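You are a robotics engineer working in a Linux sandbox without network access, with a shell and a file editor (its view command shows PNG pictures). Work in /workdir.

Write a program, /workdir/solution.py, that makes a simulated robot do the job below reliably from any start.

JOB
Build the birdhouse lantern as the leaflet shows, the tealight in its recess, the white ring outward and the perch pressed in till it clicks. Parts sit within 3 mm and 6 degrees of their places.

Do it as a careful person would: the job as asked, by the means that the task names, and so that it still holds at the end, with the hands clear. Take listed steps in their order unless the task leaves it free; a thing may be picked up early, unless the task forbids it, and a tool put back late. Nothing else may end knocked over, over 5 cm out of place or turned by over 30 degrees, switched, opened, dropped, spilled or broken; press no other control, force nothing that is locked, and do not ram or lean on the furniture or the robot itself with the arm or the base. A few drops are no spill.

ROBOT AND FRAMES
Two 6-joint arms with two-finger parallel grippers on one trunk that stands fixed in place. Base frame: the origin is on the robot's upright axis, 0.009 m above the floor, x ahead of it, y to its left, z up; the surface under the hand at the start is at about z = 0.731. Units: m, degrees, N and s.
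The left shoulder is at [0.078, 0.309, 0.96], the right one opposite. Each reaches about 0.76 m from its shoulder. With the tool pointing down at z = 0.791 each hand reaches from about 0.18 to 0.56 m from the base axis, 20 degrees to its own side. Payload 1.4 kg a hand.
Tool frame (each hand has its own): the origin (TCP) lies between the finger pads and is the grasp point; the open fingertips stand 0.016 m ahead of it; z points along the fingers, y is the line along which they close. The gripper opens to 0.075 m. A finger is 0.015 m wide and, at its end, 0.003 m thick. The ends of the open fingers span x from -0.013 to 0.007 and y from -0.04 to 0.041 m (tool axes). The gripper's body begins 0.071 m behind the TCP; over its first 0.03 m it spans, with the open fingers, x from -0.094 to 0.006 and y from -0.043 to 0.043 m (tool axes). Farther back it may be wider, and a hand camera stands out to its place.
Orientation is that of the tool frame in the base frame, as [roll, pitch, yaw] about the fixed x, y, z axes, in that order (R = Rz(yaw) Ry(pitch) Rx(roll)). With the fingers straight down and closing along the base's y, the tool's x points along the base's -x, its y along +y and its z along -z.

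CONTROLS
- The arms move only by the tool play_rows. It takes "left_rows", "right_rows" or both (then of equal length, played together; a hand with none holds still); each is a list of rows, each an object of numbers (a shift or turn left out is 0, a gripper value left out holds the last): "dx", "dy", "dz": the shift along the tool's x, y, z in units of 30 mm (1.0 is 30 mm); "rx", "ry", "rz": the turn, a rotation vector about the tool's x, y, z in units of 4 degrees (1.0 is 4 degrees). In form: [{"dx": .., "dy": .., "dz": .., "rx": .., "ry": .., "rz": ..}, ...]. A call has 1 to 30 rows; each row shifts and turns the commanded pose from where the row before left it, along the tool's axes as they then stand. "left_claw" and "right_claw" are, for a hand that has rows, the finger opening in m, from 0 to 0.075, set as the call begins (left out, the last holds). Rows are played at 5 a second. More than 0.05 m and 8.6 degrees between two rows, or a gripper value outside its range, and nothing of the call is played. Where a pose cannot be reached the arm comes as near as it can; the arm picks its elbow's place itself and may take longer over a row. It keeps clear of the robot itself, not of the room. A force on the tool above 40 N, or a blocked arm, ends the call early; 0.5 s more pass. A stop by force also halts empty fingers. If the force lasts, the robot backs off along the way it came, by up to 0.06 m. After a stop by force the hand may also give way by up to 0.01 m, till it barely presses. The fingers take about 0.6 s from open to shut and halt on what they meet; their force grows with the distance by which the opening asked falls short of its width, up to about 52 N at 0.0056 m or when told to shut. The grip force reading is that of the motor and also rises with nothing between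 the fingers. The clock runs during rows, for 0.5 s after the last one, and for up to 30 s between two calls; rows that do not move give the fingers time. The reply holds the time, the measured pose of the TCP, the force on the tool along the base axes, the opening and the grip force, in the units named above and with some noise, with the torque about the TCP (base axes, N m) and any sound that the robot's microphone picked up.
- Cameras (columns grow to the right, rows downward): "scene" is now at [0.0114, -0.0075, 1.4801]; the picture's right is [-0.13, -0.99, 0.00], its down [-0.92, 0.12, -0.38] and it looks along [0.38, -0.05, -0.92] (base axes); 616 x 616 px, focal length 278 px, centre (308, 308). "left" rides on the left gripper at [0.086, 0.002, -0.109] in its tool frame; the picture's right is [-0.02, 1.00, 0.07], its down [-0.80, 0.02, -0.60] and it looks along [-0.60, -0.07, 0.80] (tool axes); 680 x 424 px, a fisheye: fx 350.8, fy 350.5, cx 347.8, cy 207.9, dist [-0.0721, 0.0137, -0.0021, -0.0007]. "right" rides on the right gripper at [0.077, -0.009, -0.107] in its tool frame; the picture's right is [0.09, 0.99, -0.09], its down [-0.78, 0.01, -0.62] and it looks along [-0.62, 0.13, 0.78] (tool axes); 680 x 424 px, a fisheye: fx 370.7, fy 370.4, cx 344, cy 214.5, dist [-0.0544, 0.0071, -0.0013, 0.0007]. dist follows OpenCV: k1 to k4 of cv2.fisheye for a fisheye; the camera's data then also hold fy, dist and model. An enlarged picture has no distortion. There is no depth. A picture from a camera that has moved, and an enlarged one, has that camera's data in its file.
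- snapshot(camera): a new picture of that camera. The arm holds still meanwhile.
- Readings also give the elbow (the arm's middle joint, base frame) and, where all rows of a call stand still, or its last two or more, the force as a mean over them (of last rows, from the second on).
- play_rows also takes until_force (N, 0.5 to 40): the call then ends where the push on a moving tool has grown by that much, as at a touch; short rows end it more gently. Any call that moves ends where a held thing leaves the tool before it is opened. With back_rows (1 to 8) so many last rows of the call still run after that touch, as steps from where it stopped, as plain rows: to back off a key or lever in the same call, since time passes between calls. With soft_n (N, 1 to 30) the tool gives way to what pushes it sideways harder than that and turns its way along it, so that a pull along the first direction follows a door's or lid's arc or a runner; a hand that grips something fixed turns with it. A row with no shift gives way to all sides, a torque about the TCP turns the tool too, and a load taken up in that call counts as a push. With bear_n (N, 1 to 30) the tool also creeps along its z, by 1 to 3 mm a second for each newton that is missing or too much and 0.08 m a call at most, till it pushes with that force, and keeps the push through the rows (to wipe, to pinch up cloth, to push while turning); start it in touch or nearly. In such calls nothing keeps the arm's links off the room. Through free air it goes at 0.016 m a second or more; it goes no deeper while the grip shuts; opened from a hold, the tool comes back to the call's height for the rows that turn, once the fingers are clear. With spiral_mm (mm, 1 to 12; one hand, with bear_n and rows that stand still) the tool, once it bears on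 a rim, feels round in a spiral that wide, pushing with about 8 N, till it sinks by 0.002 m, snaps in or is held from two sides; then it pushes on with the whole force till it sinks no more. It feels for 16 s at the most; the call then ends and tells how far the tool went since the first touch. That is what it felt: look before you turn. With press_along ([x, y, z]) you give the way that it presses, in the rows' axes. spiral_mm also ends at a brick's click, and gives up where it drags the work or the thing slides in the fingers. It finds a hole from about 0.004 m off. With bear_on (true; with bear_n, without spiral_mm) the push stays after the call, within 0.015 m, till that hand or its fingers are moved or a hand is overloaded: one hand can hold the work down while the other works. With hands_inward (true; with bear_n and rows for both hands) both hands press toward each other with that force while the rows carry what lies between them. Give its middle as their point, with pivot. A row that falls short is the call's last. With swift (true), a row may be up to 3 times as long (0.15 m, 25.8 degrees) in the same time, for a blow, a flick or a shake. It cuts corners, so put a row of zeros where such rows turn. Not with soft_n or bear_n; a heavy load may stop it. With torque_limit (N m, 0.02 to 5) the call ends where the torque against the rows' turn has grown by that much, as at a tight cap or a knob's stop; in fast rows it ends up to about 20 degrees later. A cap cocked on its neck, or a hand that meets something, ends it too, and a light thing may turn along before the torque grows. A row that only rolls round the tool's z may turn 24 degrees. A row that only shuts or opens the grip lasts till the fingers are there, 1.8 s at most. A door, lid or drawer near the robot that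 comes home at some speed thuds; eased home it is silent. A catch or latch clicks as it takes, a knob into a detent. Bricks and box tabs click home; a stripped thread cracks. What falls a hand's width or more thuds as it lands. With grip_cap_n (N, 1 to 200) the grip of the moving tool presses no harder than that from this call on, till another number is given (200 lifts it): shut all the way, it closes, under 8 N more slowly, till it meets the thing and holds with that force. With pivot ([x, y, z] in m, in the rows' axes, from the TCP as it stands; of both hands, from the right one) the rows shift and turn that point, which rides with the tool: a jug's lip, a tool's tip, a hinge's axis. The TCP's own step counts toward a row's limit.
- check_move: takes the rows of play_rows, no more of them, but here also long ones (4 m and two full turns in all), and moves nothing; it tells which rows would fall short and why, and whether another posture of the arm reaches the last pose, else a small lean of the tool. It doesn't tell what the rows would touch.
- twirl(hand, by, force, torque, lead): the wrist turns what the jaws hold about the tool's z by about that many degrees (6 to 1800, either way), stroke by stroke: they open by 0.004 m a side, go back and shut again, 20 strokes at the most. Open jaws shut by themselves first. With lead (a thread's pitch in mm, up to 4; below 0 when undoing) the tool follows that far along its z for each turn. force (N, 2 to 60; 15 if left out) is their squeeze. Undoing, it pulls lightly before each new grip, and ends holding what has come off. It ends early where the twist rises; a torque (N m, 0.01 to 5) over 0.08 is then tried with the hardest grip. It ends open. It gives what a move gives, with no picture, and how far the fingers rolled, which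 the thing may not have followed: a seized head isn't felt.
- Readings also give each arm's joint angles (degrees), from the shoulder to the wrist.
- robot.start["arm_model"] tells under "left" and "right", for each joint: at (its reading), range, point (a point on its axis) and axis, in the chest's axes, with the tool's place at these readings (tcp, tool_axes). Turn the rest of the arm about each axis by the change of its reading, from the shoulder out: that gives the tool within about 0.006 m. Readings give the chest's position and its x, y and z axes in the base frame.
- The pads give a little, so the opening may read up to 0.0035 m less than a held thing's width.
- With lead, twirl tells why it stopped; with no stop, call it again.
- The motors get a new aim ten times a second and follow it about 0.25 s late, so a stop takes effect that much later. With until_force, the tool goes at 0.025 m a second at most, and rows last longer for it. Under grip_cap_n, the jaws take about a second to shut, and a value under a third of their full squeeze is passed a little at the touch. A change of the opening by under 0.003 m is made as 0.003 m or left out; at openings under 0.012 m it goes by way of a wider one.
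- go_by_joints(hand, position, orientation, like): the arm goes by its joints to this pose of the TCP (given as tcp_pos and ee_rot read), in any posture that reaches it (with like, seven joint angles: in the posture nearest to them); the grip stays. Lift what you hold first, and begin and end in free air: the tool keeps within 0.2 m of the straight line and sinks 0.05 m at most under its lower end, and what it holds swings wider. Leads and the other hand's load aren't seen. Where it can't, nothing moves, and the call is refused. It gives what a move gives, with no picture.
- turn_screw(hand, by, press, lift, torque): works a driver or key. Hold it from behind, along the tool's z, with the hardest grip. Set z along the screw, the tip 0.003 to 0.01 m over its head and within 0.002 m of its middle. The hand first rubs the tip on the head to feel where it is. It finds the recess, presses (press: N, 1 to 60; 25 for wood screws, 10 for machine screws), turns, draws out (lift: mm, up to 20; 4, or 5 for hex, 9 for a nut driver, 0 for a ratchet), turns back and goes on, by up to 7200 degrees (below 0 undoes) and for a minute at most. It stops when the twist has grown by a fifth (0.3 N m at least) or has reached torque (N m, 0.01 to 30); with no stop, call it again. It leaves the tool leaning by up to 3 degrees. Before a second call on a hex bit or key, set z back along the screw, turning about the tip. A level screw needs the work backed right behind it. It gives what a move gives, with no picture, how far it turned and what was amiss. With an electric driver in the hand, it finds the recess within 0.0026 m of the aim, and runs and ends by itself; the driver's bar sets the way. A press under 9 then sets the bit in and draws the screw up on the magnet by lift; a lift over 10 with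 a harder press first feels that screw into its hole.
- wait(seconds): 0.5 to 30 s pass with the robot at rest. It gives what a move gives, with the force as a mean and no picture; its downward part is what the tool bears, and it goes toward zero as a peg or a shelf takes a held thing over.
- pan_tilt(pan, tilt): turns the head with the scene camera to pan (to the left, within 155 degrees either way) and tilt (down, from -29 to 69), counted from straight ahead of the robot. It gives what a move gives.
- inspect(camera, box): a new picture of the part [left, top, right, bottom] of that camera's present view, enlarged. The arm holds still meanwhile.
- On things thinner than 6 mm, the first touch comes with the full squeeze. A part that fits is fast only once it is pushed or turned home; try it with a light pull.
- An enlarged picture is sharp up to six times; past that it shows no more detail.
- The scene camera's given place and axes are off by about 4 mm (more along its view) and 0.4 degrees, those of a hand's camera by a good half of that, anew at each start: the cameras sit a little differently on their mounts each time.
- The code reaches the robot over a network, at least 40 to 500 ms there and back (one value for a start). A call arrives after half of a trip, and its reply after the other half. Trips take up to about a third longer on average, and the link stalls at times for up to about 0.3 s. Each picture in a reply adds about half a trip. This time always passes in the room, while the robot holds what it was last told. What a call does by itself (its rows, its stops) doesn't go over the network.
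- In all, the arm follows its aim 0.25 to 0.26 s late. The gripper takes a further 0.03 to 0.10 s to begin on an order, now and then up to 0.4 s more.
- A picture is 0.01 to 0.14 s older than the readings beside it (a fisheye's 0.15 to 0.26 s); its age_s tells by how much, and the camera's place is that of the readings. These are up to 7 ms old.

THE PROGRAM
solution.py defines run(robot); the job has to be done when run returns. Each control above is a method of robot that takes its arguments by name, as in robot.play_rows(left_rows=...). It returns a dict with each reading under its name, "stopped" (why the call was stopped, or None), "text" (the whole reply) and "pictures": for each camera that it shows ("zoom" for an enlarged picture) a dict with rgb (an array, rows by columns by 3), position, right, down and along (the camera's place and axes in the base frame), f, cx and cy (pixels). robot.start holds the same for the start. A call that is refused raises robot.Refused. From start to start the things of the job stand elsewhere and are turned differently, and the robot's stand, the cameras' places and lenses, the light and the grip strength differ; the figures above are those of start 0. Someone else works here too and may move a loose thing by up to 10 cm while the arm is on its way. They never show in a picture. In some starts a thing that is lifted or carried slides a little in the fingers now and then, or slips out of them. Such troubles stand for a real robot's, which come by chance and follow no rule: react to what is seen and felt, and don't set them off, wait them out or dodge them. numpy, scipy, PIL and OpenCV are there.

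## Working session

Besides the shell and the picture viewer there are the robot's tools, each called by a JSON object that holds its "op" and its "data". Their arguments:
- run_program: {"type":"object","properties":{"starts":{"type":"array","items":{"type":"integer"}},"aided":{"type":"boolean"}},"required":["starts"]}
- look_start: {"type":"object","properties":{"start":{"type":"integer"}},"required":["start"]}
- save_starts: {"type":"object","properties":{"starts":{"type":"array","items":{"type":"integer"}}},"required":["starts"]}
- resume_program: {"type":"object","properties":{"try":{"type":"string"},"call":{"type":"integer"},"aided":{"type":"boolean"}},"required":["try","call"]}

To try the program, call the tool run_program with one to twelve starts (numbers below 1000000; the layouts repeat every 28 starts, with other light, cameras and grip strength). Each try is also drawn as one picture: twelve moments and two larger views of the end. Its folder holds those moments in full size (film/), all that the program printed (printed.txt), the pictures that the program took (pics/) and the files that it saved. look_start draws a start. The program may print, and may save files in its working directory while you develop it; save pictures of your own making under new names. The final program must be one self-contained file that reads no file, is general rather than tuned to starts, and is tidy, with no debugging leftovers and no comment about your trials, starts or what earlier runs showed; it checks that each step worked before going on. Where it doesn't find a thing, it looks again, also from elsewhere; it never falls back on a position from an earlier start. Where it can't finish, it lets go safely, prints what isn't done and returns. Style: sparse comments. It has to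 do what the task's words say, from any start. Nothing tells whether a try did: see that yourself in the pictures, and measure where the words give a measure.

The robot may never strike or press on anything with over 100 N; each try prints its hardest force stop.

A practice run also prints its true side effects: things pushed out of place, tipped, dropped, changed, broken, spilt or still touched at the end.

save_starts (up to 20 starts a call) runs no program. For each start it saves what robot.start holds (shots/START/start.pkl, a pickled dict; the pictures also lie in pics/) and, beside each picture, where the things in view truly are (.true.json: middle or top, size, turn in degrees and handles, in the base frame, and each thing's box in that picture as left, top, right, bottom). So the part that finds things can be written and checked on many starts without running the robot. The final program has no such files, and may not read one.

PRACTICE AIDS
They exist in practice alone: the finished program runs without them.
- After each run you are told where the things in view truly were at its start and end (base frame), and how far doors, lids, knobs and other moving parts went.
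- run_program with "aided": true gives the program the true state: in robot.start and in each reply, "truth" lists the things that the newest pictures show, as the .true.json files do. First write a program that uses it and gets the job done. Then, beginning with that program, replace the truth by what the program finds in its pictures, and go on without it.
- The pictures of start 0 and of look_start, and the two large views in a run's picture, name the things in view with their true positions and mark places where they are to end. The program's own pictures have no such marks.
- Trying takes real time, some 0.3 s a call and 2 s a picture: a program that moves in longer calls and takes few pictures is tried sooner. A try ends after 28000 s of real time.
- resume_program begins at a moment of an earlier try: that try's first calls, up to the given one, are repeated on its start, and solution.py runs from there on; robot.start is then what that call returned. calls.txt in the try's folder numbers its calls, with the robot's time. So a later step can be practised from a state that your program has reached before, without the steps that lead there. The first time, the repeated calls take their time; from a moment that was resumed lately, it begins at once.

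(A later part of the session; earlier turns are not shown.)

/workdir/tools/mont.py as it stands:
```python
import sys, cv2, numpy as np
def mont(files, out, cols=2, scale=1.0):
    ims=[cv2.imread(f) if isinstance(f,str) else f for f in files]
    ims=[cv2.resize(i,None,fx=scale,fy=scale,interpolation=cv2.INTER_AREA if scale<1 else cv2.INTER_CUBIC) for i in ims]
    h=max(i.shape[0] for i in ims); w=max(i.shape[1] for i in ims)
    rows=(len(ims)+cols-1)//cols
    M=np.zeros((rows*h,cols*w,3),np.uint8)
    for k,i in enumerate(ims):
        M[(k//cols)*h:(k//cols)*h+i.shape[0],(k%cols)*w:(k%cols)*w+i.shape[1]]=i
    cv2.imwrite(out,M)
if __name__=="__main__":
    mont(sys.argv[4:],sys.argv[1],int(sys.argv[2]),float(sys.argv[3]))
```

View /workdir/tmp/a.png

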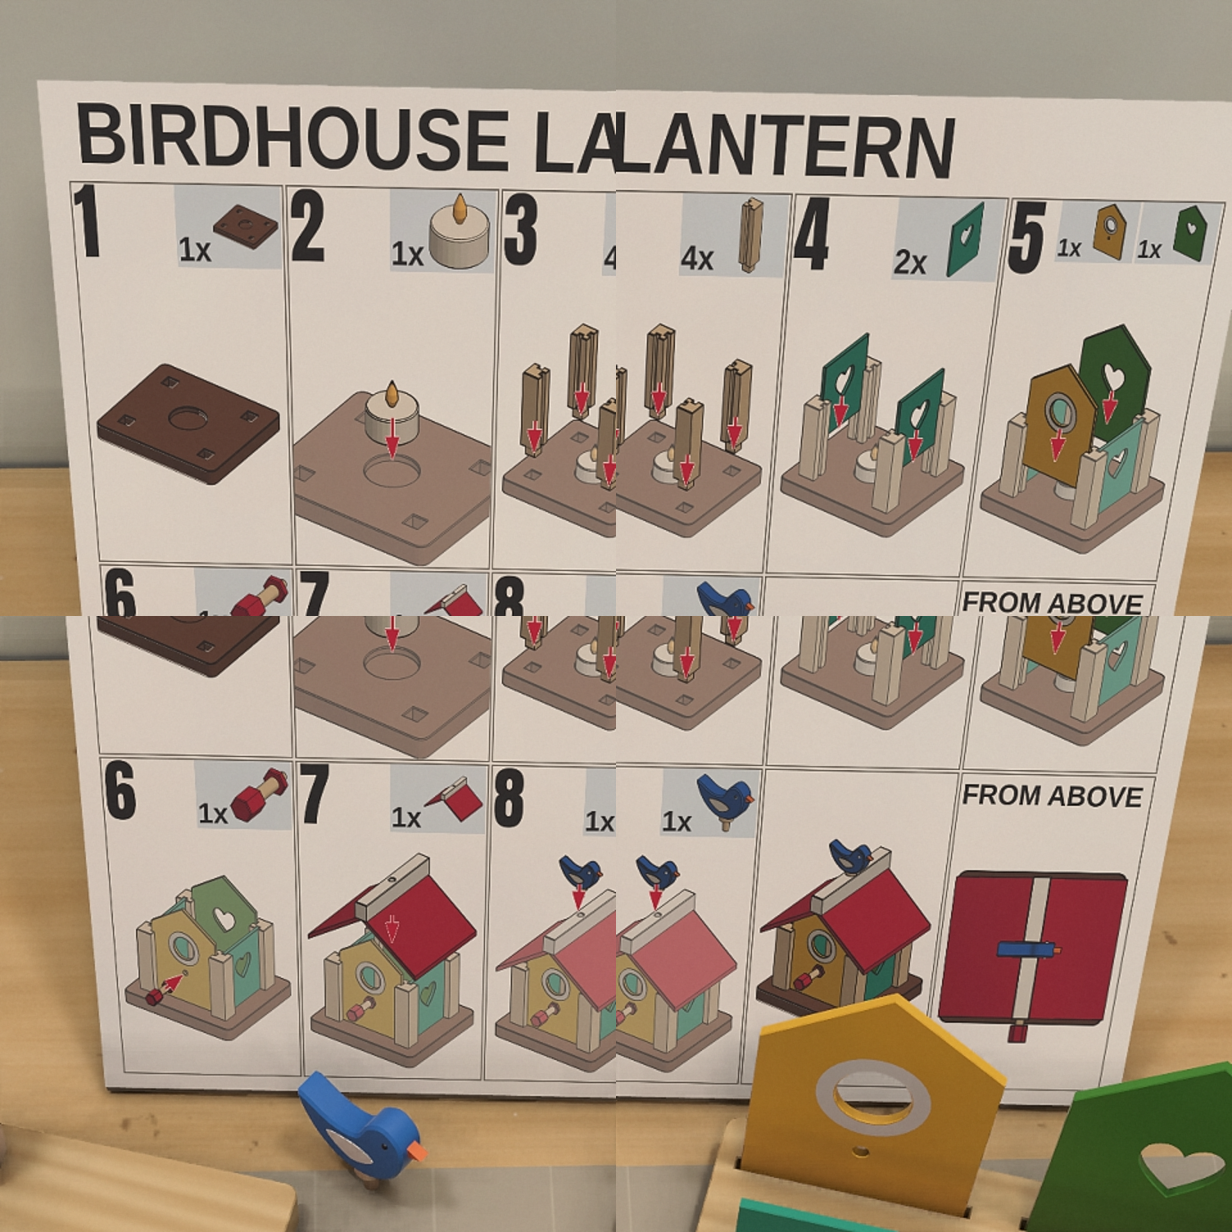

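View /workdir/tmp/b.png

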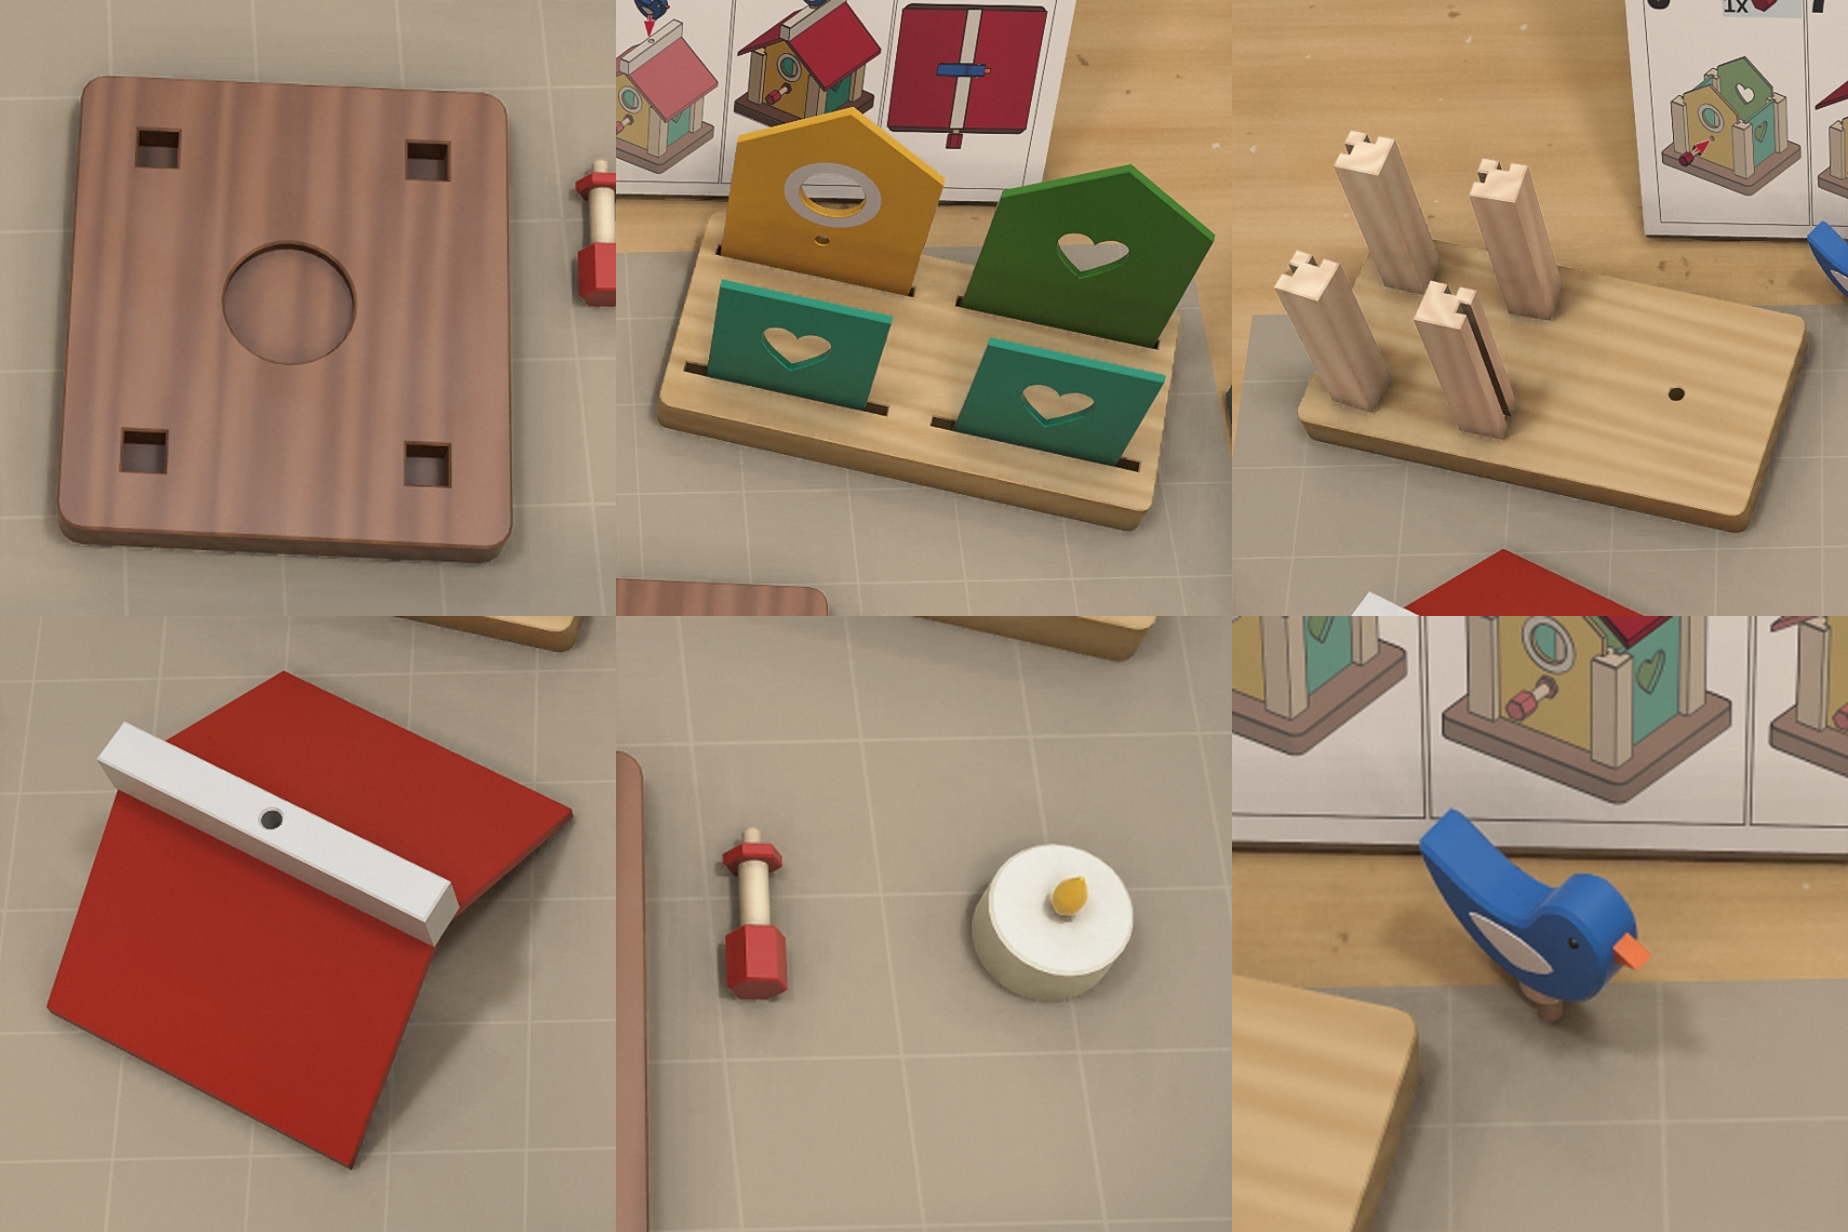

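```bash
cd /workdir; python3 - <<'EOF'
import json,pickle
names=['birdhouse floor','corner post','entrance wall','low wall','gable wall','roof','wooden bird','battery tealight','perch','wall rack']
for n in names:
    print('==',n)
    for s in range(28):
        d=json.load(open(f'shots/{s}/pics/000_scene.true.json'))
        T=[t for t in d['things'] if t['name']==n]
        if n in('corner post','low wall'):
            print(s,' | '.join(f"{t['centre']} {t['yaw']:.0f} {t['tilt']}" for t in T), T[0]['size'] if T else '')
        elif n in ('gable wall','wall rack','battery tealight'):
            print(s,' | '.join(f"{t['centre']} {t['yaw']:.0f} {t['tilt']}" for t in T), end='; ')
        else:
            print(s,' | '.join(f"{t['centre']} {t['size']} {t['yaw']:.0f} {t['tilt']} {t['foot_top_z']}" for t in T))
allnames=set()
for s in range(28):
    d=json.load(open(f'shots/{s}/pics/000_scene.true.json'))
    allnames|={t['name'] for t in d['things']}
    if set(d.keys())!={'time_s','things'}: print(d.keys())
print(allnames)
EOF
```

```text
== birdhouse floor
0 [0.311, -0.108, 0.74] [0.16, 0.143, 0.017] 170 0 [0.731, 0.748]
1 [0.312, 0.074, 0.741] [0.161, 0.143, 0.017] -172 0 [0.733, 0.75]
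2 [0.429, -0.042, 0.753] [0.144, 0.129, 0.015] -112 0 [0.746, 0.761]
3 [0.436, -0.111, 0.745] [0.152, 0.135, 0.016] 92 0 [0.736, 0.753]
4 [0.352, -0.044, 0.748] [0.141, 0.126, 0.015] -166 0 [0.74, 0.755]
5 [0.367, -0.013, 0.754] [0.154, 0.137, 0.016] 86 0 [0.745, 0.762]
6 [0.472, -0.078, 0.754] [0.147, 0.131, 0.016] 40 0 [0.746, 0.761]
7 [0.494, -0.001, 0.746] [0.143, 0.128, 0.015] -94 0 [0.738, 0.754]
8 [0.474, -0.013, 0.739] [0.148, 0.132, 0.016] 169 0 [0.731, 0.747]
9 [0.494, 0.294, 0.756] [0.151, 0.135, 0.016] -169 0 [0.748, 0.764]
10 [0.494, 0.051, 0.753] [0.143, 0.127, 0.015] -88 0 [0.745, 0.76]
11 [0.522, -0.152, 0.74] [0.145, 0.129, 0.015] -120 0 [0.732, 0.748]
12 [0.486, 0.113, 0.752] [0.144, 0.129, 0.015] -82 0 [0.744, 0.76]
13 [0.39, 0.05, 0.742] [0.155, 0.139, 0.017] 165 0 [0.733, 0.75]
14 [0.486, 0.117, 0.755] [0.146, 0.131, 0.016] -166 0 [0.747, 0.763]
15 [0.501, -0.071, 0.752] [0.159, 0.142, 0.017] -117 0 [0.744, 0.761]
16 [0.41, 0.096, 0.74] [0.142, 0.127, 0.015] -124 0 [0.733, 0.748]
17 [0.374, -0.148, 0.741] [0.149, 0.134, 0.016] -178 0 [0.733, 0.749]
18 [0.523, -0.062, 0.741] [0.155, 0.139, 0.017] 152 0 [0.733, 0.749]
19 [0.273, 0.034, 0.742] [0.148, 0.132, 0.016] -177 0 [0.734, 0.749]
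20 [0.534, -0.088, 0.749] [0.156, 0.14, 0.017] 159 0 [0.741, 0.758]
21 [0.519, -0.077, 0.741] [0.144, 0.128, 0.015] -134 0 [0.733, 0.749]
22 [0.427, 0.008, 0.75] [0.14, 0.125, 0.015] 3 0 [0.743, 0.757]
23 [0.482, 0.036, 0.749] [0.149, 0.133, 0.016] -118 0 [0.741, 0.757]
24 [0.455, -0.072, 0.756] [0.146, 0.13, 0.016] -46 0 [0.748, 0.764]
25 [0.501, -0.07, 0.744] [0.162, 0.145, 0.017] -130 0 [0.735, 0.753]
26 [0.341, -0.016, 0.755] [0.148, 0.132, 0.016] 88 0 [0.747, 0.763]
27 [0.336, -0.038, 0.758] [0.155, 0.139, 0.017] 163 0 [0.749, 0.766]
== corner post
0 [0.56, 0.193, 0.785] 153 0 | [0.625, 0.167, 0.785] 159 0 | [0.537, 0.134, 0.785] 69 0 | [0.602, 0.108, 0.785] 162 0 [0.021, 0.021, 0.097]
1 [0.413, 0.413, 0.786] -91 0 | [0.484, 0.412, 0.786] 179 0 | [0.413, 0.349, 0.786] 89 0 | [0.483, 0.348, 0.786] 179 0 [0.021, 0.021, 0.098]
2 [0.565, 0.214, 0.794] 94 0 | [0.628, 0.218, 0.794] 102 0 | [0.569, 0.156, 0.794] -168 0 | [0.632, 0.161, 0.794] -176 0 [0.019, 0.019, 0.088]
3 [0.445, -0.245, 0.787] 91 0 | [0.512, -0.244, 0.787] 2 0 | [0.446, -0.306, 0.787] 91 0 | [0.512, -0.305, 0.787] 4 0 [0.02, 0.02, 0.092]
4 [0.455, 0.263, 0.787] 85 0 | [0.517, 0.258, 0.787] -87 0 | [0.451, 0.207, 0.787] 1 0 | [0.513, 0.202, 0.787] 172 0 [0.019, 0.019, 0.086]
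5 [0.547, 0.338, 0.797] -96 0 | [0.615, 0.338, 0.797] -85 0 | [0.547, 0.277, 0.797] 90 0 | [0.615, 0.277, 0.797] -180 0 [0.021, 0.021, 0.094]
6 [0.675, 0.105, 0.795] 56 0 | [0.728, 0.069, 0.795] -41 0 | [0.642, 0.057, 0.795] -26 0 | [0.695, 0.021, 0.795] 146 0 [0.02, 0.02, 0.089]
7 [0.42, 0.139, 0.786] -73 0 | [0.358, 0.129, 0.786] 96 0 | [0.411, 0.195, 0.786] 7 0 | [0.349, 0.185, 0.786] 9 0 [0.019, 0.019, 0.087]
8 [0.572, 0.253, 0.78] -15 0 | [0.634, 0.231, 0.78] 161 0 | [0.552, 0.197, 0.78] 70 0 | [0.613, 0.175, 0.78] 160 0 [0.02, 0.02, 0.09]
9 [0.556, 0.011, 0.798] 164 0 | [0.491, 0.025, 0.798] 168 0 | [0.568, 0.07, 0.798] -102 0 | [0.503, 0.084, 0.798] -99 0 [0.02, 0.02, 0.092]
10 [0.517, 0.354, 0.793] 167 0 | [0.579, 0.348, 0.793] 175 0 | [0.512, 0.297, 0.793] -90 0 | [0.574, 0.292, 0.793] -87 0 [0.019, 0.019, 0.087]
11 [0.567, 0.176, 0.781] 163 0 | [0.627, 0.154, 0.781] 76 0 | [0.547, 0.122, 0.781] -22 0 | [0.607, 0.1, 0.781] 160 0 [0.019, 0.019, 0.088]
12 [0.264, 0.255, 0.792] 97 0 | [0.327, 0.263, 0.792] 2 0 | [0.271, 0.198, 0.792] -78 0 | [0.334, 0.206, 0.792] -173 0 [0.019, 0.019, 0.088]
13 [0.47, 0.344, 0.785] 6 0 | [0.537, 0.36, 0.785] 105 0 | [0.485, 0.283, 0.785] 5 0 | [0.551, 0.3, 0.785] -166 0 [0.021, 0.021, 0.095]
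14 [0.57, 0.396, 0.796] 174 0 | [0.634, 0.387, 0.796] 172 0 | [0.562, 0.338, 0.796] -1 0 | [0.626, 0.329, 0.796] 172 0 [0.02, 0.02, 0.089]
15 [0.49, -0.222, 0.797] 46 0 | [0.534, -0.276, 0.797] -141 0 | [0.441, -0.263, 0.797] 39 0 | [0.485, -0.317, 0.797] 129 0 [0.021, 0.021, 0.097]
16 [0.531, 0.403, 0.78] 99 0 | [0.593, 0.413, 0.78] 10 0 | [0.54, 0.346, 0.78] 99 0 | [0.602, 0.357, 0.78] -85 0 [0.019, 0.019, 0.087]
17 [0.329, 0.142, 0.783] 68 0 | [0.39, 0.118, 0.783] -107 0 | [0.307, 0.087, 0.783] 165 0 | [0.368, 0.062, 0.783] 61 0 [0.02, 0.02, 0.091]
18 [0.419, -0.338, 0.785] 57 0 | [0.367, -0.294, 0.785] 148 0 | [0.459, -0.291, 0.785] 137 0 | [0.407, -0.247, 0.785] -32 0 [0.021, 0.021, 0.095]
19 [0.419, 0.256, 0.783] -89 0 | [0.483, 0.248, 0.783] -1 0 | [0.411, 0.197, 0.783] 178 0 | [0.476, 0.189, 0.783] 173 0 [0.02, 0.02, 0.09]
20 [0.553, 0.215, 0.793] 78 0 | [0.62, 0.2, 0.793] 168 0 | [0.54, 0.154, 0.793] 78 0 | [0.607, 0.139, 0.793] 168 0 [0.021, 0.021, 0.095]
21 [0.716, 0.142, 0.781] 146 0 | [0.77, 0.108, 0.781] -33 0 | [0.685, 0.094, 0.781] 57 0 | [0.738, 0.059, 0.781] 141 0 [0.019, 0.019, 0.088]
22 [0.483, 0.328, 0.789] 105 0 | [0.542, 0.343, 0.789] 104 0 | [0.498, 0.274, 0.789] -84 0 | [0.557, 0.29, 0.789] 11 0 [0.019, 0.019, 0.085]
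23 [0.406, 0.171, 0.791] -3 0 | [0.341, 0.176, 0.791] -5 0 | [0.411, 0.231, 0.791] -95 0 | [0.346, 0.236, 0.791] -5 0 [0.02, 0.02, 0.091]
24 [0.619, 0.136, 0.797] 83 0 | [0.682, 0.128, 0.797] 173 0 | [0.611, 0.078, 0.797] -179 0 | [0.675, 0.07, 0.797] 166 0 [0.019, 0.019, 0.089]
25 [0.53, 0.083, 0.79] 111 0 | [0.498, 0.147, 0.79] 123 0 | [0.588, 0.113, 0.79] -153 0 | [0.556, 0.177, 0.79] 118 0 [0.022, 0.022, 0.099]
26 [0.496, 0.281, 0.796] 109 0 | [0.557, 0.302, 0.796] -161 0 | [0.515, 0.225, 0.796] -166 0 | [0.577, 0.246, 0.796] -161 0 [0.02, 0.02, 0.09]
27 [0.493, 0.291, 0.801] 81 0 | [0.56, 0.281, 0.801] 171 0 | [0.483, 0.23, 0.801] 81 0 | [0.55, 0.219, 0.801] 171 0 [0.021, 0.021, 0.095]
== entrance wall
0 [0.544, -0.217, 0.802] [0.094, 0.132, 0.004] -112 93 [0.736, 0.868]
1 [0.566, 0.025, 0.804] [0.094, 0.133, 0.004] -96 93 [0.738, 0.87]
2 [0.641, -0.292, 0.81] [0.085, 0.119, 0.004] -82 93 [0.751, 0.87]
3 [0.566, 0.154, 0.804] [0.089, 0.125, 0.004] -109 93 [0.742, 0.867]
4 [0.553, -0.152, 0.803] [0.083, 0.117, 0.004] -77 93 [0.745, 0.861]
5 [0.59, -0.033, 0.814] [0.09, 0.127, 0.004] -86 93 [0.75, 0.878]
6 [0.453, -0.283, 0.811] [0.086, 0.121, 0.004] -124 93 [0.751, 0.872]
7 [0.572, -0.279, 0.802] [0.084, 0.118, 0.004] -112 93 [0.743, 0.861]
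8 [0.514, -0.189, 0.797] [0.087, 0.122, 0.004] -102 93 [0.736, 0.858]
9 [0.474, 0.492, 0.815] [0.089, 0.125, 0.004] 96 93 [0.753, 0.877]
10 [0.67, -0.182, 0.809] [0.084, 0.118, 0.004] -91 93 [0.75, 0.868]
11 [0.581, -0.353, 0.797] [0.085, 0.12, 0.004] -120 93 [0.737, 0.857]
12 [0.56, -0.082, 0.808] [0.084, 0.119, 0.004] -73 93 [0.749, 0.868]
13 [0.644, -0.154, 0.803] [0.091, 0.128, 0.004] -83 93 [0.739, 0.867]
14 [0.499, -0.17, 0.812] [0.086, 0.121, 0.004] -113 93 [0.752, 0.873]
15 [0.678, 0.018, 0.815] [0.093, 0.131, 0.004] -121 93 [0.749, 0.88]
16 [0.607, -0.04, 0.796] [0.084, 0.118, 0.004] -90 93 [0.737, 0.855]
17 [0.464, -0.442, 0.8] [0.088, 0.123, 0.004] -110 93 [0.738, 0.862]
18 [0.698, 0.16, 0.802] [0.091, 0.128, 0.004] 64 93 [0.738, 0.866]
19 [0.556, -0.139, 0.8] [0.087, 0.122, 0.004] -103 93 [0.739, 0.861]
20 [0.541, -0.245, 0.811] [0.092, 0.129, 0.004] -102 93 [0.746, 0.875]
21 [0.42, -0.344, 0.797] [0.084, 0.119, 0.004] -124 93 [0.738, 0.857]
22 [0.62, -0.136, 0.805] [0.082, 0.115, 0.004] -82 93 [0.747, 0.862]
23 [0.527, -0.136, 0.807] [0.087, 0.123, 0.004] -95 93 [0.746, 0.869]
24 [0.445, -0.378, 0.813] [0.085, 0.12, 0.004] -112 93 [0.753, 0.873]
25 [0.485, -0.259, 0.808] [0.095, 0.134, 0.004] -119 93 [0.741, 0.875]
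26 [0.575, -0.2, 0.813] [0.087, 0.122, 0.004] -100 93 [0.752, 0.874]
27 [0.548, -0.081, 0.819] [0.091, 0.128, 0.004] -98 93 [0.755, 0.883]
== low wall
0 [0.481, -0.191, 0.779] 68 89 | [0.436, -0.302, 0.779] 68 89 [0.077, 0.085, 0.004]
1 [0.499, 0.032, 0.781] -97 90 | [0.484, -0.087, 0.781] 84 89 [0.077, 0.086, 0.004]
2 [0.567, -0.194, 0.789] 99 90 | [0.581, -0.301, 0.789] 98 90 [0.069, 0.077, 0.004]
3 [0.505, 0.175, 0.782] 71 89 | [0.469, 0.068, 0.782] 71 89 [0.073, 0.081, 0.004]
4 [0.494, -0.165, 0.783] 103 89 | [0.517, -0.268, 0.783] 103 89 [0.068, 0.075, 0.004]
5 [0.524, -0.037, 0.792] 94 89 | [0.532, -0.152, 0.792] 94 89 [0.074, 0.082, 0.004]
6 [0.401, -0.249, 0.79] 56 89 | [0.341, -0.34, 0.79] 56 89 [0.07, 0.078, 0.004]
7 [0.556, -0.157, 0.781] 68 89 | [0.516, -0.256, 0.781] 68 89 [0.069, 0.076, 0.004]
8 [0.452, -0.175, 0.775] 78 89 | [0.428, -0.282, 0.775] 78 89 [0.071, 0.079, 0.004]
9 [0.537, 0.499, 0.793] -84 90 | [0.525, 0.611, 0.793] -84 90 [0.073, 0.081, 0.004]
10 [0.611, -0.075, 0.788] 89 89 | [0.609, -0.181, 0.788] 89 89 [0.068, 0.076, 0.004]
11 [0.527, -0.322, 0.776] 60 89 | [0.474, -0.416, 0.776] 60 89 [0.069, 0.077, 0.004]
12 [0.501, -0.1, 0.787] 107 89 | [0.532, -0.203, 0.787] 107 89 [0.069, 0.077, 0.004]
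13 [0.565, -0.047, 0.78] 97 90 | [0.58, -0.162, 0.78] 97 90 [0.074, 0.083, 0.004]
14 [0.484, -0.045, 0.791] 67 88 | [0.442, -0.145, 0.791] 67 88 [0.07, 0.078, 0.004]
15 [0.681, 0.154, 0.792] 59 88 | [0.622, 0.051, 0.792] 59 92 [0.076, 0.085, 0.004]
16 [0.547, -0.04, 0.775] 90 89 | [0.546, -0.146, 0.775] 90 89 [0.068, 0.076, 0.004]
17 [0.442, -0.315, 0.778] 70 89 | [0.404, -0.42, 0.778] 70 89 [0.072, 0.08, 0.004]
18 [0.707, 0.027, 0.779] -116 89 | [0.758, 0.131, 0.779] -116 89 [0.074, 0.083, 0.004]
19 [0.494, -0.125, 0.778] 77 89 | [0.47, -0.233, 0.778] 77 89 [0.071, 0.079, 0.004]
20 [0.475, -0.231, 0.788] 78 89 | [0.452, -0.346, 0.788] 78 89 [0.075, 0.083, 0.004]
21 [0.429, -0.22, 0.776] 56 89 | [0.369, -0.31, 0.776] 56 89 [0.069, 0.077, 0.004]
22 [0.561, -0.144, 0.784] 98 89 | [0.576, -0.247, 0.784] 98 89 [0.067, 0.074, 0.004]
23 [0.463, -0.13, 0.786] 85 89 | [0.454, -0.241, 0.786] 84 90 [0.071, 0.079, 0.004]
24 [0.43, -0.254, 0.792] 68 90 | [0.389, -0.355, 0.792] 68 90 [0.07, 0.078, 0.004]
25 [0.425, -0.226, 0.784] -118 90 | [0.366, -0.331, 0.784] 61 89 [0.078, 0.087, 0.004]
26 [0.513, -0.189, 0.791] 80 88 | [0.494, -0.298, 0.791] 80 88 [0.071, 0.079, 0.004]
27 [0.483, -0.072, 0.796] 82 89 | [0.467, -0.187, 0.796] 82 89 [0.074, 0.083, 0.004]
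== gable wall
0 [0.499, -0.327, 0.802] -112 93; 1 [0.552, -0.094, 0.804] -96 93; 2 [0.626, -0.186, 0.81] -82 93; 3 [0.53, 0.047, 0.804] -109 93; 4 [0.576, -0.255, 0.803] -77 93; 5 [0.597, -0.147, 0.814] -86 93; 6 [0.393, -0.374, 0.811] -124 93; 7 [0.612, -0.18, 0.802] -112 93; 8 [0.49, -0.296, 0.797] -102 93; 9 [0.461, 0.604, 0.815] 96 93; 10 [0.671, -0.075, 0.809] -91 93; 11 [0.527, -0.447, 0.797] -120 93; 12 [0.591, -0.185, 0.808] -73 93; 13 [0.63, -0.039, 0.803] -83 93; 14 [0.542, -0.069, 0.812] -113 93; 15 [0.739, 0.119, 0.815] -121 93; 16 [0.607, -0.146, 0.796] -90 93; 17 [0.502, -0.337, 0.8] -110 93; 18 [0.647, 0.056, 0.802] 64 93; 19 [0.531, -0.247, 0.8] -103 93; 20 [0.517, -0.359, 0.811] -102 93; 21 [0.48, -0.255, 0.797] -124 93; 22 [0.635, -0.239, 0.805] -82 93; 23 [0.516, -0.247, 0.807] -95 93; 24 [0.486, -0.277, 0.813] -112 94; 25 [0.427, -0.365, 0.808] -119 93; 26 [0.556, -0.309, 0.813] -100 93; 27 [0.533, -0.196, 0.819] -98 93; == roof
0 [0.367, 0.125, 0.771] [0.162, 0.134, 0.08] -35 0 [0.731, 0.811]
1 [0.258, 0.255, 0.773] [0.163, 0.135, 0.081] 101 0 [0.733, 0.813]
2 [0.394, 0.18, 0.782] [0.146, 0.121, 0.072] 152 0 [0.746, 0.818]
3 [0.31, 0.148, 0.774] [0.154, 0.127, 0.076] 168 0 [0.736, 0.812]
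4 [0.299, 0.188, 0.776] [0.143, 0.119, 0.071] -109 0 [0.74, 0.811]
5 [0.396, 0.235, 0.784] [0.156, 0.129, 0.077] 116 0 [0.745, 0.823]
6 [0.527, 0.122, 0.783] [0.149, 0.123, 0.073] -108 0 [0.746, 0.819]
7 [0.58, 0.185, 0.774] [0.145, 0.12, 0.072] -102 0 [0.738, 0.81]
8 [0.436, 0.208, 0.768] [0.15, 0.124, 0.074] 66 0 [0.731, 0.805]
9 [0.261, 0.416, 0.785] [0.153, 0.127, 0.076] -70 0 [0.748, 0.823]
10 [0.357, 0.222, 0.781] [0.144, 0.12, 0.072] -71 0 [0.745, 0.817]
11 [0.395, 0.042, 0.768] [0.147, 0.122, 0.073] -89 0 [0.732, 0.805]
12 [0.461, 0.318, 0.78] [0.146, 0.121, 0.072] -80 0 [0.744, 0.816]
13 [0.359, 0.338, 0.772] [0.157, 0.13, 0.078] -89 0 [0.733, 0.811]
14 [0.443, 0.375, 0.784] [0.148, 0.123, 0.073] -116 0 [0.747, 0.821]
15 [0.553, 0.17, 0.784] [0.161, 0.133, 0.08] 60 0 [0.744, 0.823]
16 [0.427, 0.268, 0.768] [0.144, 0.12, 0.071] 170 0 [0.732, 0.804]
17 [0.54, 0.065, 0.771] [0.151, 0.126, 0.075] -68 0 [0.733, 0.808]
18 [0.548, 0.181, 0.772] [0.157, 0.13, 0.078] 52 0 [0.733, 0.81]
19 [0.262, 0.232, 0.771] [0.15, 0.124, 0.074] 88 0 [0.734, 0.808]
20 [0.386, 0.125, 0.78] [0.158, 0.131, 0.078] 17 0 [0.741, 0.82]
21 [0.498, 0.142, 0.769] [0.146, 0.121, 0.072] 151 0 [0.733, 0.805]
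22 [0.368, 0.216, 0.778] [0.141, 0.117, 0.07] 44 0 [0.743, 0.813]
23 [0.547, 0.219, 0.778] [0.151, 0.125, 0.075] -86 0 [0.741, 0.816]
24 [0.476, 0.135, 0.785] [0.148, 0.122, 0.073] -117 0 [0.748, 0.821]
25 [0.709, 0.014, 0.776] [0.164, 0.136, 0.081] 69 0 [0.735, 0.817]
26 [0.387, 0.192, 0.784] [0.15, 0.124, 0.074] -83 0 [0.747, 0.821]
27 [0.355, 0.176, 0.788] [0.157, 0.13, 0.078] -87 0 [0.749, 0.827]
== wooden bird
0 [0.588, -0.051, 0.757] [0.054, 0.014, 0.052] -135 0 [0.731, 0.783]
1 [0.357, 0.3, 0.759] [0.054, 0.014, 0.052] -86 0 [0.733, 0.785]
2 [0.37, -0.216, 0.769] [0.049, 0.012, 0.047] -129 0 [0.746, 0.792]
3 [0.334, -0.305, 0.761] [0.051, 0.013, 0.049] -85 0 [0.736, 0.786]
4 [0.503, -0.007, 0.763] [0.048, 0.012, 0.046] -128 0 [0.74, 0.786]
5 [0.475, -0.254, 0.77] [0.052, 0.013, 0.05] 73 0 [0.745, 0.795]
6 [0.372, 0.029, 0.769] [0.049, 0.013, 0.047] -3 0 [0.746, 0.793]
7 [0.636, 0.3, 0.761] [0.048, 0.012, 0.046] -177 0 [0.738, 0.785]
8 [0.313, 0.257, 0.755] [0.05, 0.013, 0.048] -144 0 [0.731, 0.779]
9 [0.25, 0.21, 0.772] [0.051, 0.013, 0.049] -1 0 [0.748, 0.796]
10 [0.504, -0.091, 0.768] [0.048, 0.012, 0.046] 64 0 [0.745, 0.791]
11 [0.687, -0.15, 0.756] [0.049, 0.013, 0.047] -157 0 [0.732, 0.779]
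12 [0.577, 0.251, 0.767] [0.049, 0.012, 0.047] 11 0 [0.744, 0.791]
13 [0.628, 0.199, 0.758] [0.052, 0.013, 0.05] 143 0 [0.733, 0.784]
14 [0.292, 0.086, 0.771] [0.049, 0.013, 0.047] -91 0 [0.747, 0.794]
15 [0.324, -0.065, 0.77] [0.054, 0.014, 0.051] -152 0 [0.744, 0.795]
16 [0.363, -0.131, 0.756] [0.048, 0.012, 0.046] -92 0 [0.732, 0.779]
17 [0.215, -0.395, 0.757] [0.05, 0.013, 0.048] 22 0 [0.733, 0.782]
18 [0.35, 0.027, 0.758] [0.052, 0.013, 0.05] -25 0 [0.733, 0.783]
19 [0.4, -0.235, 0.758] [0.05, 0.013, 0.048] 10 0 [0.734, 0.782]
20 [0.69, 0.114, 0.766] [0.053, 0.014, 0.051] -27 0 [0.741, 0.792]
21 [0.39, -0.011, 0.757] [0.049, 0.012, 0.047] 56 0 [0.733, 0.78]
22 [0.389, -0.241, 0.765] [0.047, 0.012, 0.045] -15 0 [0.742, 0.788]
23 [0.318, 0.056, 0.765] [0.05, 0.013, 0.048] 165 0 [0.741, 0.789]
24 [0.32, -0.061, 0.772] [0.049, 0.013, 0.047] -152 0 [0.748, 0.795]
25 [0.444, 0.037, 0.761] [0.055, 0.014, 0.052] 52 0 [0.735, 0.788]
26 [0.526, 0.024, 0.771] [0.05, 0.013, 0.048] 6 0 [0.747, 0.795]
27 [0.572, 0.376, 0.774] [0.052, 0.013, 0.05] -81 0 [0.749, 0.8]
== battery tealight
0 [0.311, -0.298, 0.751] 70 0; 1 [0.503, 0.152, 0.752] -139 0; 2 [0.489, 0.254, 0.764] -120 0; 3 [0.542, -0.172, 0.755] -80 0; 4 [0.284, -0.22, 0.758] 136 0; 5 [0.497, 0.065, 0.764] 15 0; 6 [0.342, -0.129, 0.764] 137 0; 7 [0.388, -0.196, 0.756] -97 0; 8 [0.244, -0.146, 0.749] 129 0; 9 [0.305, 0.553, 0.766] -18 0; 10 [0.444, -0.087, 0.763] 38 0; 11 [0.729, 0.08, 0.75] 162 0; 12 [0.283, 0.045, 0.762] -94 0; 13 [0.449, -0.187, 0.753] -21 0; 14 [0.351, 0.044, 0.765] -144 0; 15 [0.579, -0.169, 0.763] -142 0; 16 [0.621, 0.099, 0.75] 40 0; 17 [0.695, 0.127, 0.752] 35 0; 18 [0.308, -0.167, 0.752] -88 0; 19 [0.447, -0.017, 0.752] 122 0; 20 [0.404, -0.022, 0.76] -38 0; 21 [0.35, -0.08, 0.751] -62 0; 22 [0.742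, 0.388, 0.76] -110 0; 23 [0.237, -0.077, 0.759] -61 0; 24 [0.601, -0.135, 0.766] 148 0; 25 [0.524, -0.415, 0.755] 178 0; 26 [0.779, 0.181, 0.765] 104 0; 27 [0.261, -0.244, 0.769] 73 0; == perch
0 [0.327, -0.216, 0.738] [0.017, 0.015, 0.05] -100 90 [0.731, 0.746]
1 [0.33, -0.057, 0.74] [0.017, 0.015, 0.05] -73 90 [0.733, 0.747]
2 [0.474, -0.198, 0.752] [0.015, 0.013, 0.045] -102 90 [0.746, 0.759]
3 [0.281, -0.186, 0.743] [0.016, 0.014, 0.047] -95 90 [0.736, 0.751]
4 [0.429, -0.234, 0.747] [0.015, 0.013, 0.044] -69 90 [0.74, 0.753]
5 [0.42, -0.177, 0.753] [0.016, 0.014, 0.048] -74 90 [0.745, 0.76]
6 [0.298, -0.08, 0.753] [0.016, 0.014, 0.046] -129 90 [0.746, 0.759]
7 [0.382, -0.067, 0.745] [0.015, 0.013, 0.045] -91 90 [0.738, 0.752]
8 [0.383, -0.174, 0.738] [0.016, 0.014, 0.046] -108 90 [0.731, 0.744]
9 [0.429, 0.16, 0.755] [0.016, 0.014, 0.047] -87 90 [0.748, 0.762]
10 [0.529, -0.174, 0.752] [0.015, 0.013, 0.045] -74 90 [0.745, 0.758]
11 [0.326, -0.185, 0.739] [0.015, 0.013, 0.045] -88 90 [0.732, 0.746]
12 [0.371, 0.024, 0.751] [0.015, 0.013, 0.045] -58 90 [0.744, 0.757]
13 [0.526, 0.059, 0.741] [0.017, 0.014, 0.049] -91 90 [0.733, 0.748]
14 [0.326, -0.102, 0.754] [0.016, 0.014, 0.046] -132 90 [0.747, 0.761]
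15 [0.377, -0.203, 0.751] [0.017, 0.015, 0.05] -118 90 [0.744, 0.759]
16 [0.482, -0.132, 0.739] [0.015, 0.013, 0.045] -49 90 [0.732, 0.746]
17 [0.329, -0.332, 0.74] [0.016, 0.014, 0.047] -71 90 [0.733, 0.747]
18 [0.386, -0.068, 0.74] [0.017, 0.014, 0.049] -100 90 [0.733, 0.747]
19 [0.386, -0.095, 0.741] [0.016, 0.014, 0.046] -98 90 [0.734, 0.747]
20 [0.378, -0.079, 0.748] [0.017, 0.014, 0.049] -90 90 [0.741, 0.756]
21 [0.308, -0.233, 0.74] [0.015, 0.013, 0.045] -83 90 [0.733, 0.747]
22 [0.541, -0.055, 0.749] [0.015, 0.013, 0.044] -82 90 [0.742, 0.755]
23 [0.379, -0.151, 0.748] [0.016, 0.014, 0.047] -100 90 [0.741, 0.755]
24 [0.368, -0.181, 0.755] [0.016, 0.013, 0.046] -94 90 [0.748, 0.761]
25 [0.306, -0.012, 0.743] [0.017, 0.015, 0.051] -121 90 [0.735, 0.75]
26 [0.484, -0.019, 0.754] [0.016, 0.014, 0.046] -125 90 [0.747, 0.76]
27 [0.326, -0.176, 0.757] [0.017, 0.014, 0.049] -101 90 [0.749, 0.764]
== wall rack
0 [0.492, -0.26, 0.741] -112 0; 1 ; 2 ; 3 ; 4 ; 5 ; 6 [0.399, -0.313, 0.755] -124 0; 7 [0.566, -0.219, 0.747] -112 0; 8 ; 9 [0.498, 0.551, 0.757] 96 0; 10 ; 11 ; 12 ; 13 ; 14 ; 15 ; 16 ; 17 ; 18 ; 19 ; 20 ; 21 [0.426, -0.283, 0.742] -124 0; 22 ; 23 [0.492, -0.189, 0.751] -95 0; 24 [0.439, -0.317, 0.757] -112 0; 25 [0.428, -0.296, 0.745] -119 0; 26 [0.537, -0.249, 0.756] -100 0; 27 [0.51, -0.134, 0.759] -98 0; {'corner post', 'birdhouse floor', 'wall rack', 'warp roller', 'post rack', 'entrance wall', 'battery tealight', 'low wall', 'bead cup', 'bead handle', 'leaflet', 'napkin holder', 'wooden bird', 'perch', 'roof', 'gable wall'}
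```

```bash
cd /workdir; python3 - <<'EOF'
import pickle,cv2,sys,numpy as np
sys.path.insert(0,'tools')
from mont import mont
ims=[]
for s in range(12):
    d=pickle.load(open(f'shots/{s}/start.pkl','rb'))
    p=d['pictures']['scene']
    xs=np.linspace(0.85,0.12,365); ys=np.linspace(0.6,-0.6,600)
    X,Y=np.meshgrid(xs,ys,indexing='ij')
    P=np.stack([X,Y,np.full_like(X,0.74)],-1)-p['position']
    z=P@p['along']; u=p['f']*(P@p['right'])/z+p['cx']; v=p['f']*(P@p['down'])/z+p['cy']
    im=cv2.remap(p['rgb'][:,:,::-1].copy(),u.astype('f4'),v.astype('f4'),cv2.INTER_CUBIC)
    cv2.putText(im,str(s),(5,25),0,0.8,(0,0,255),2)
    ims.append(im)
mont(ims,'tmp/a.png',3)
EOF
```

```text
(no output)
```

View /workdir/tmp/a.png

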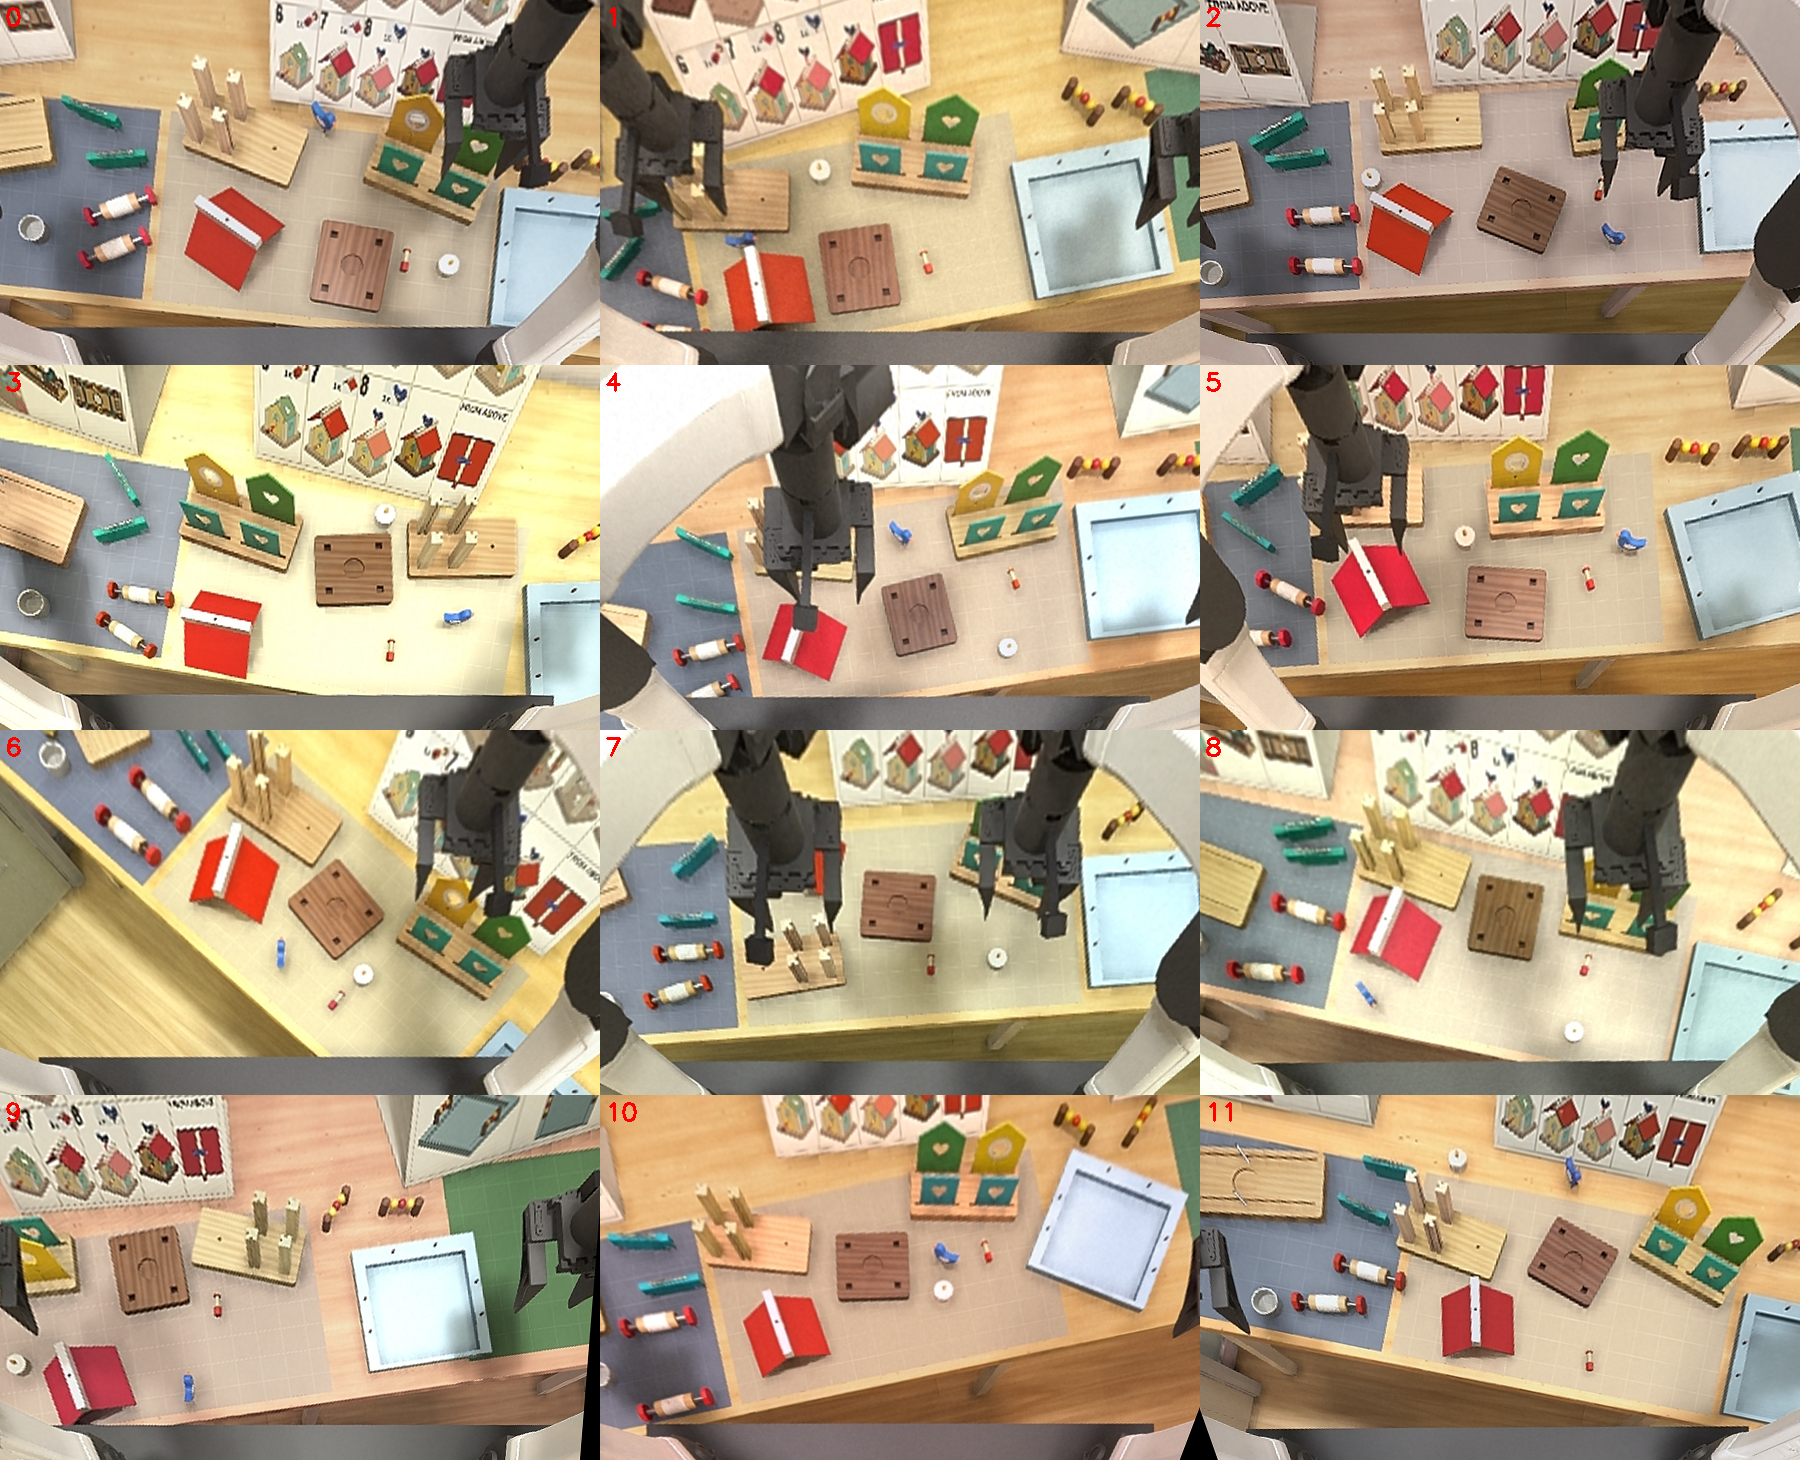

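{"op": "save_starts", "data": {"starts": [28,29,30,56,57,84]}}

```text
shots/28: start.pkl, pics/000_scene.true.json, pics/000_right.true.json, pics/000_left.true.json
shots/29: start.pkl, pics/000_scene.true.json, pics/000_right.true.json, pics/000_left.true.json
shots/30: start.pkl, pics/000_scene.true.json, pics/000_right.true.json, pics/000_left.true.json
shots/56: start.pkl, pics/000_scene.true.json, pics/000_right.true.json, pics/000_left.true.json
shots/57: start.pkl, pics/000_scene.true.json, pics/000_right.true.json, pics/000_left.true.json
shots/84: start.pkl, pics/000_scene.true.json, pics/000_right.true.json, pics/000_left.true.json
```

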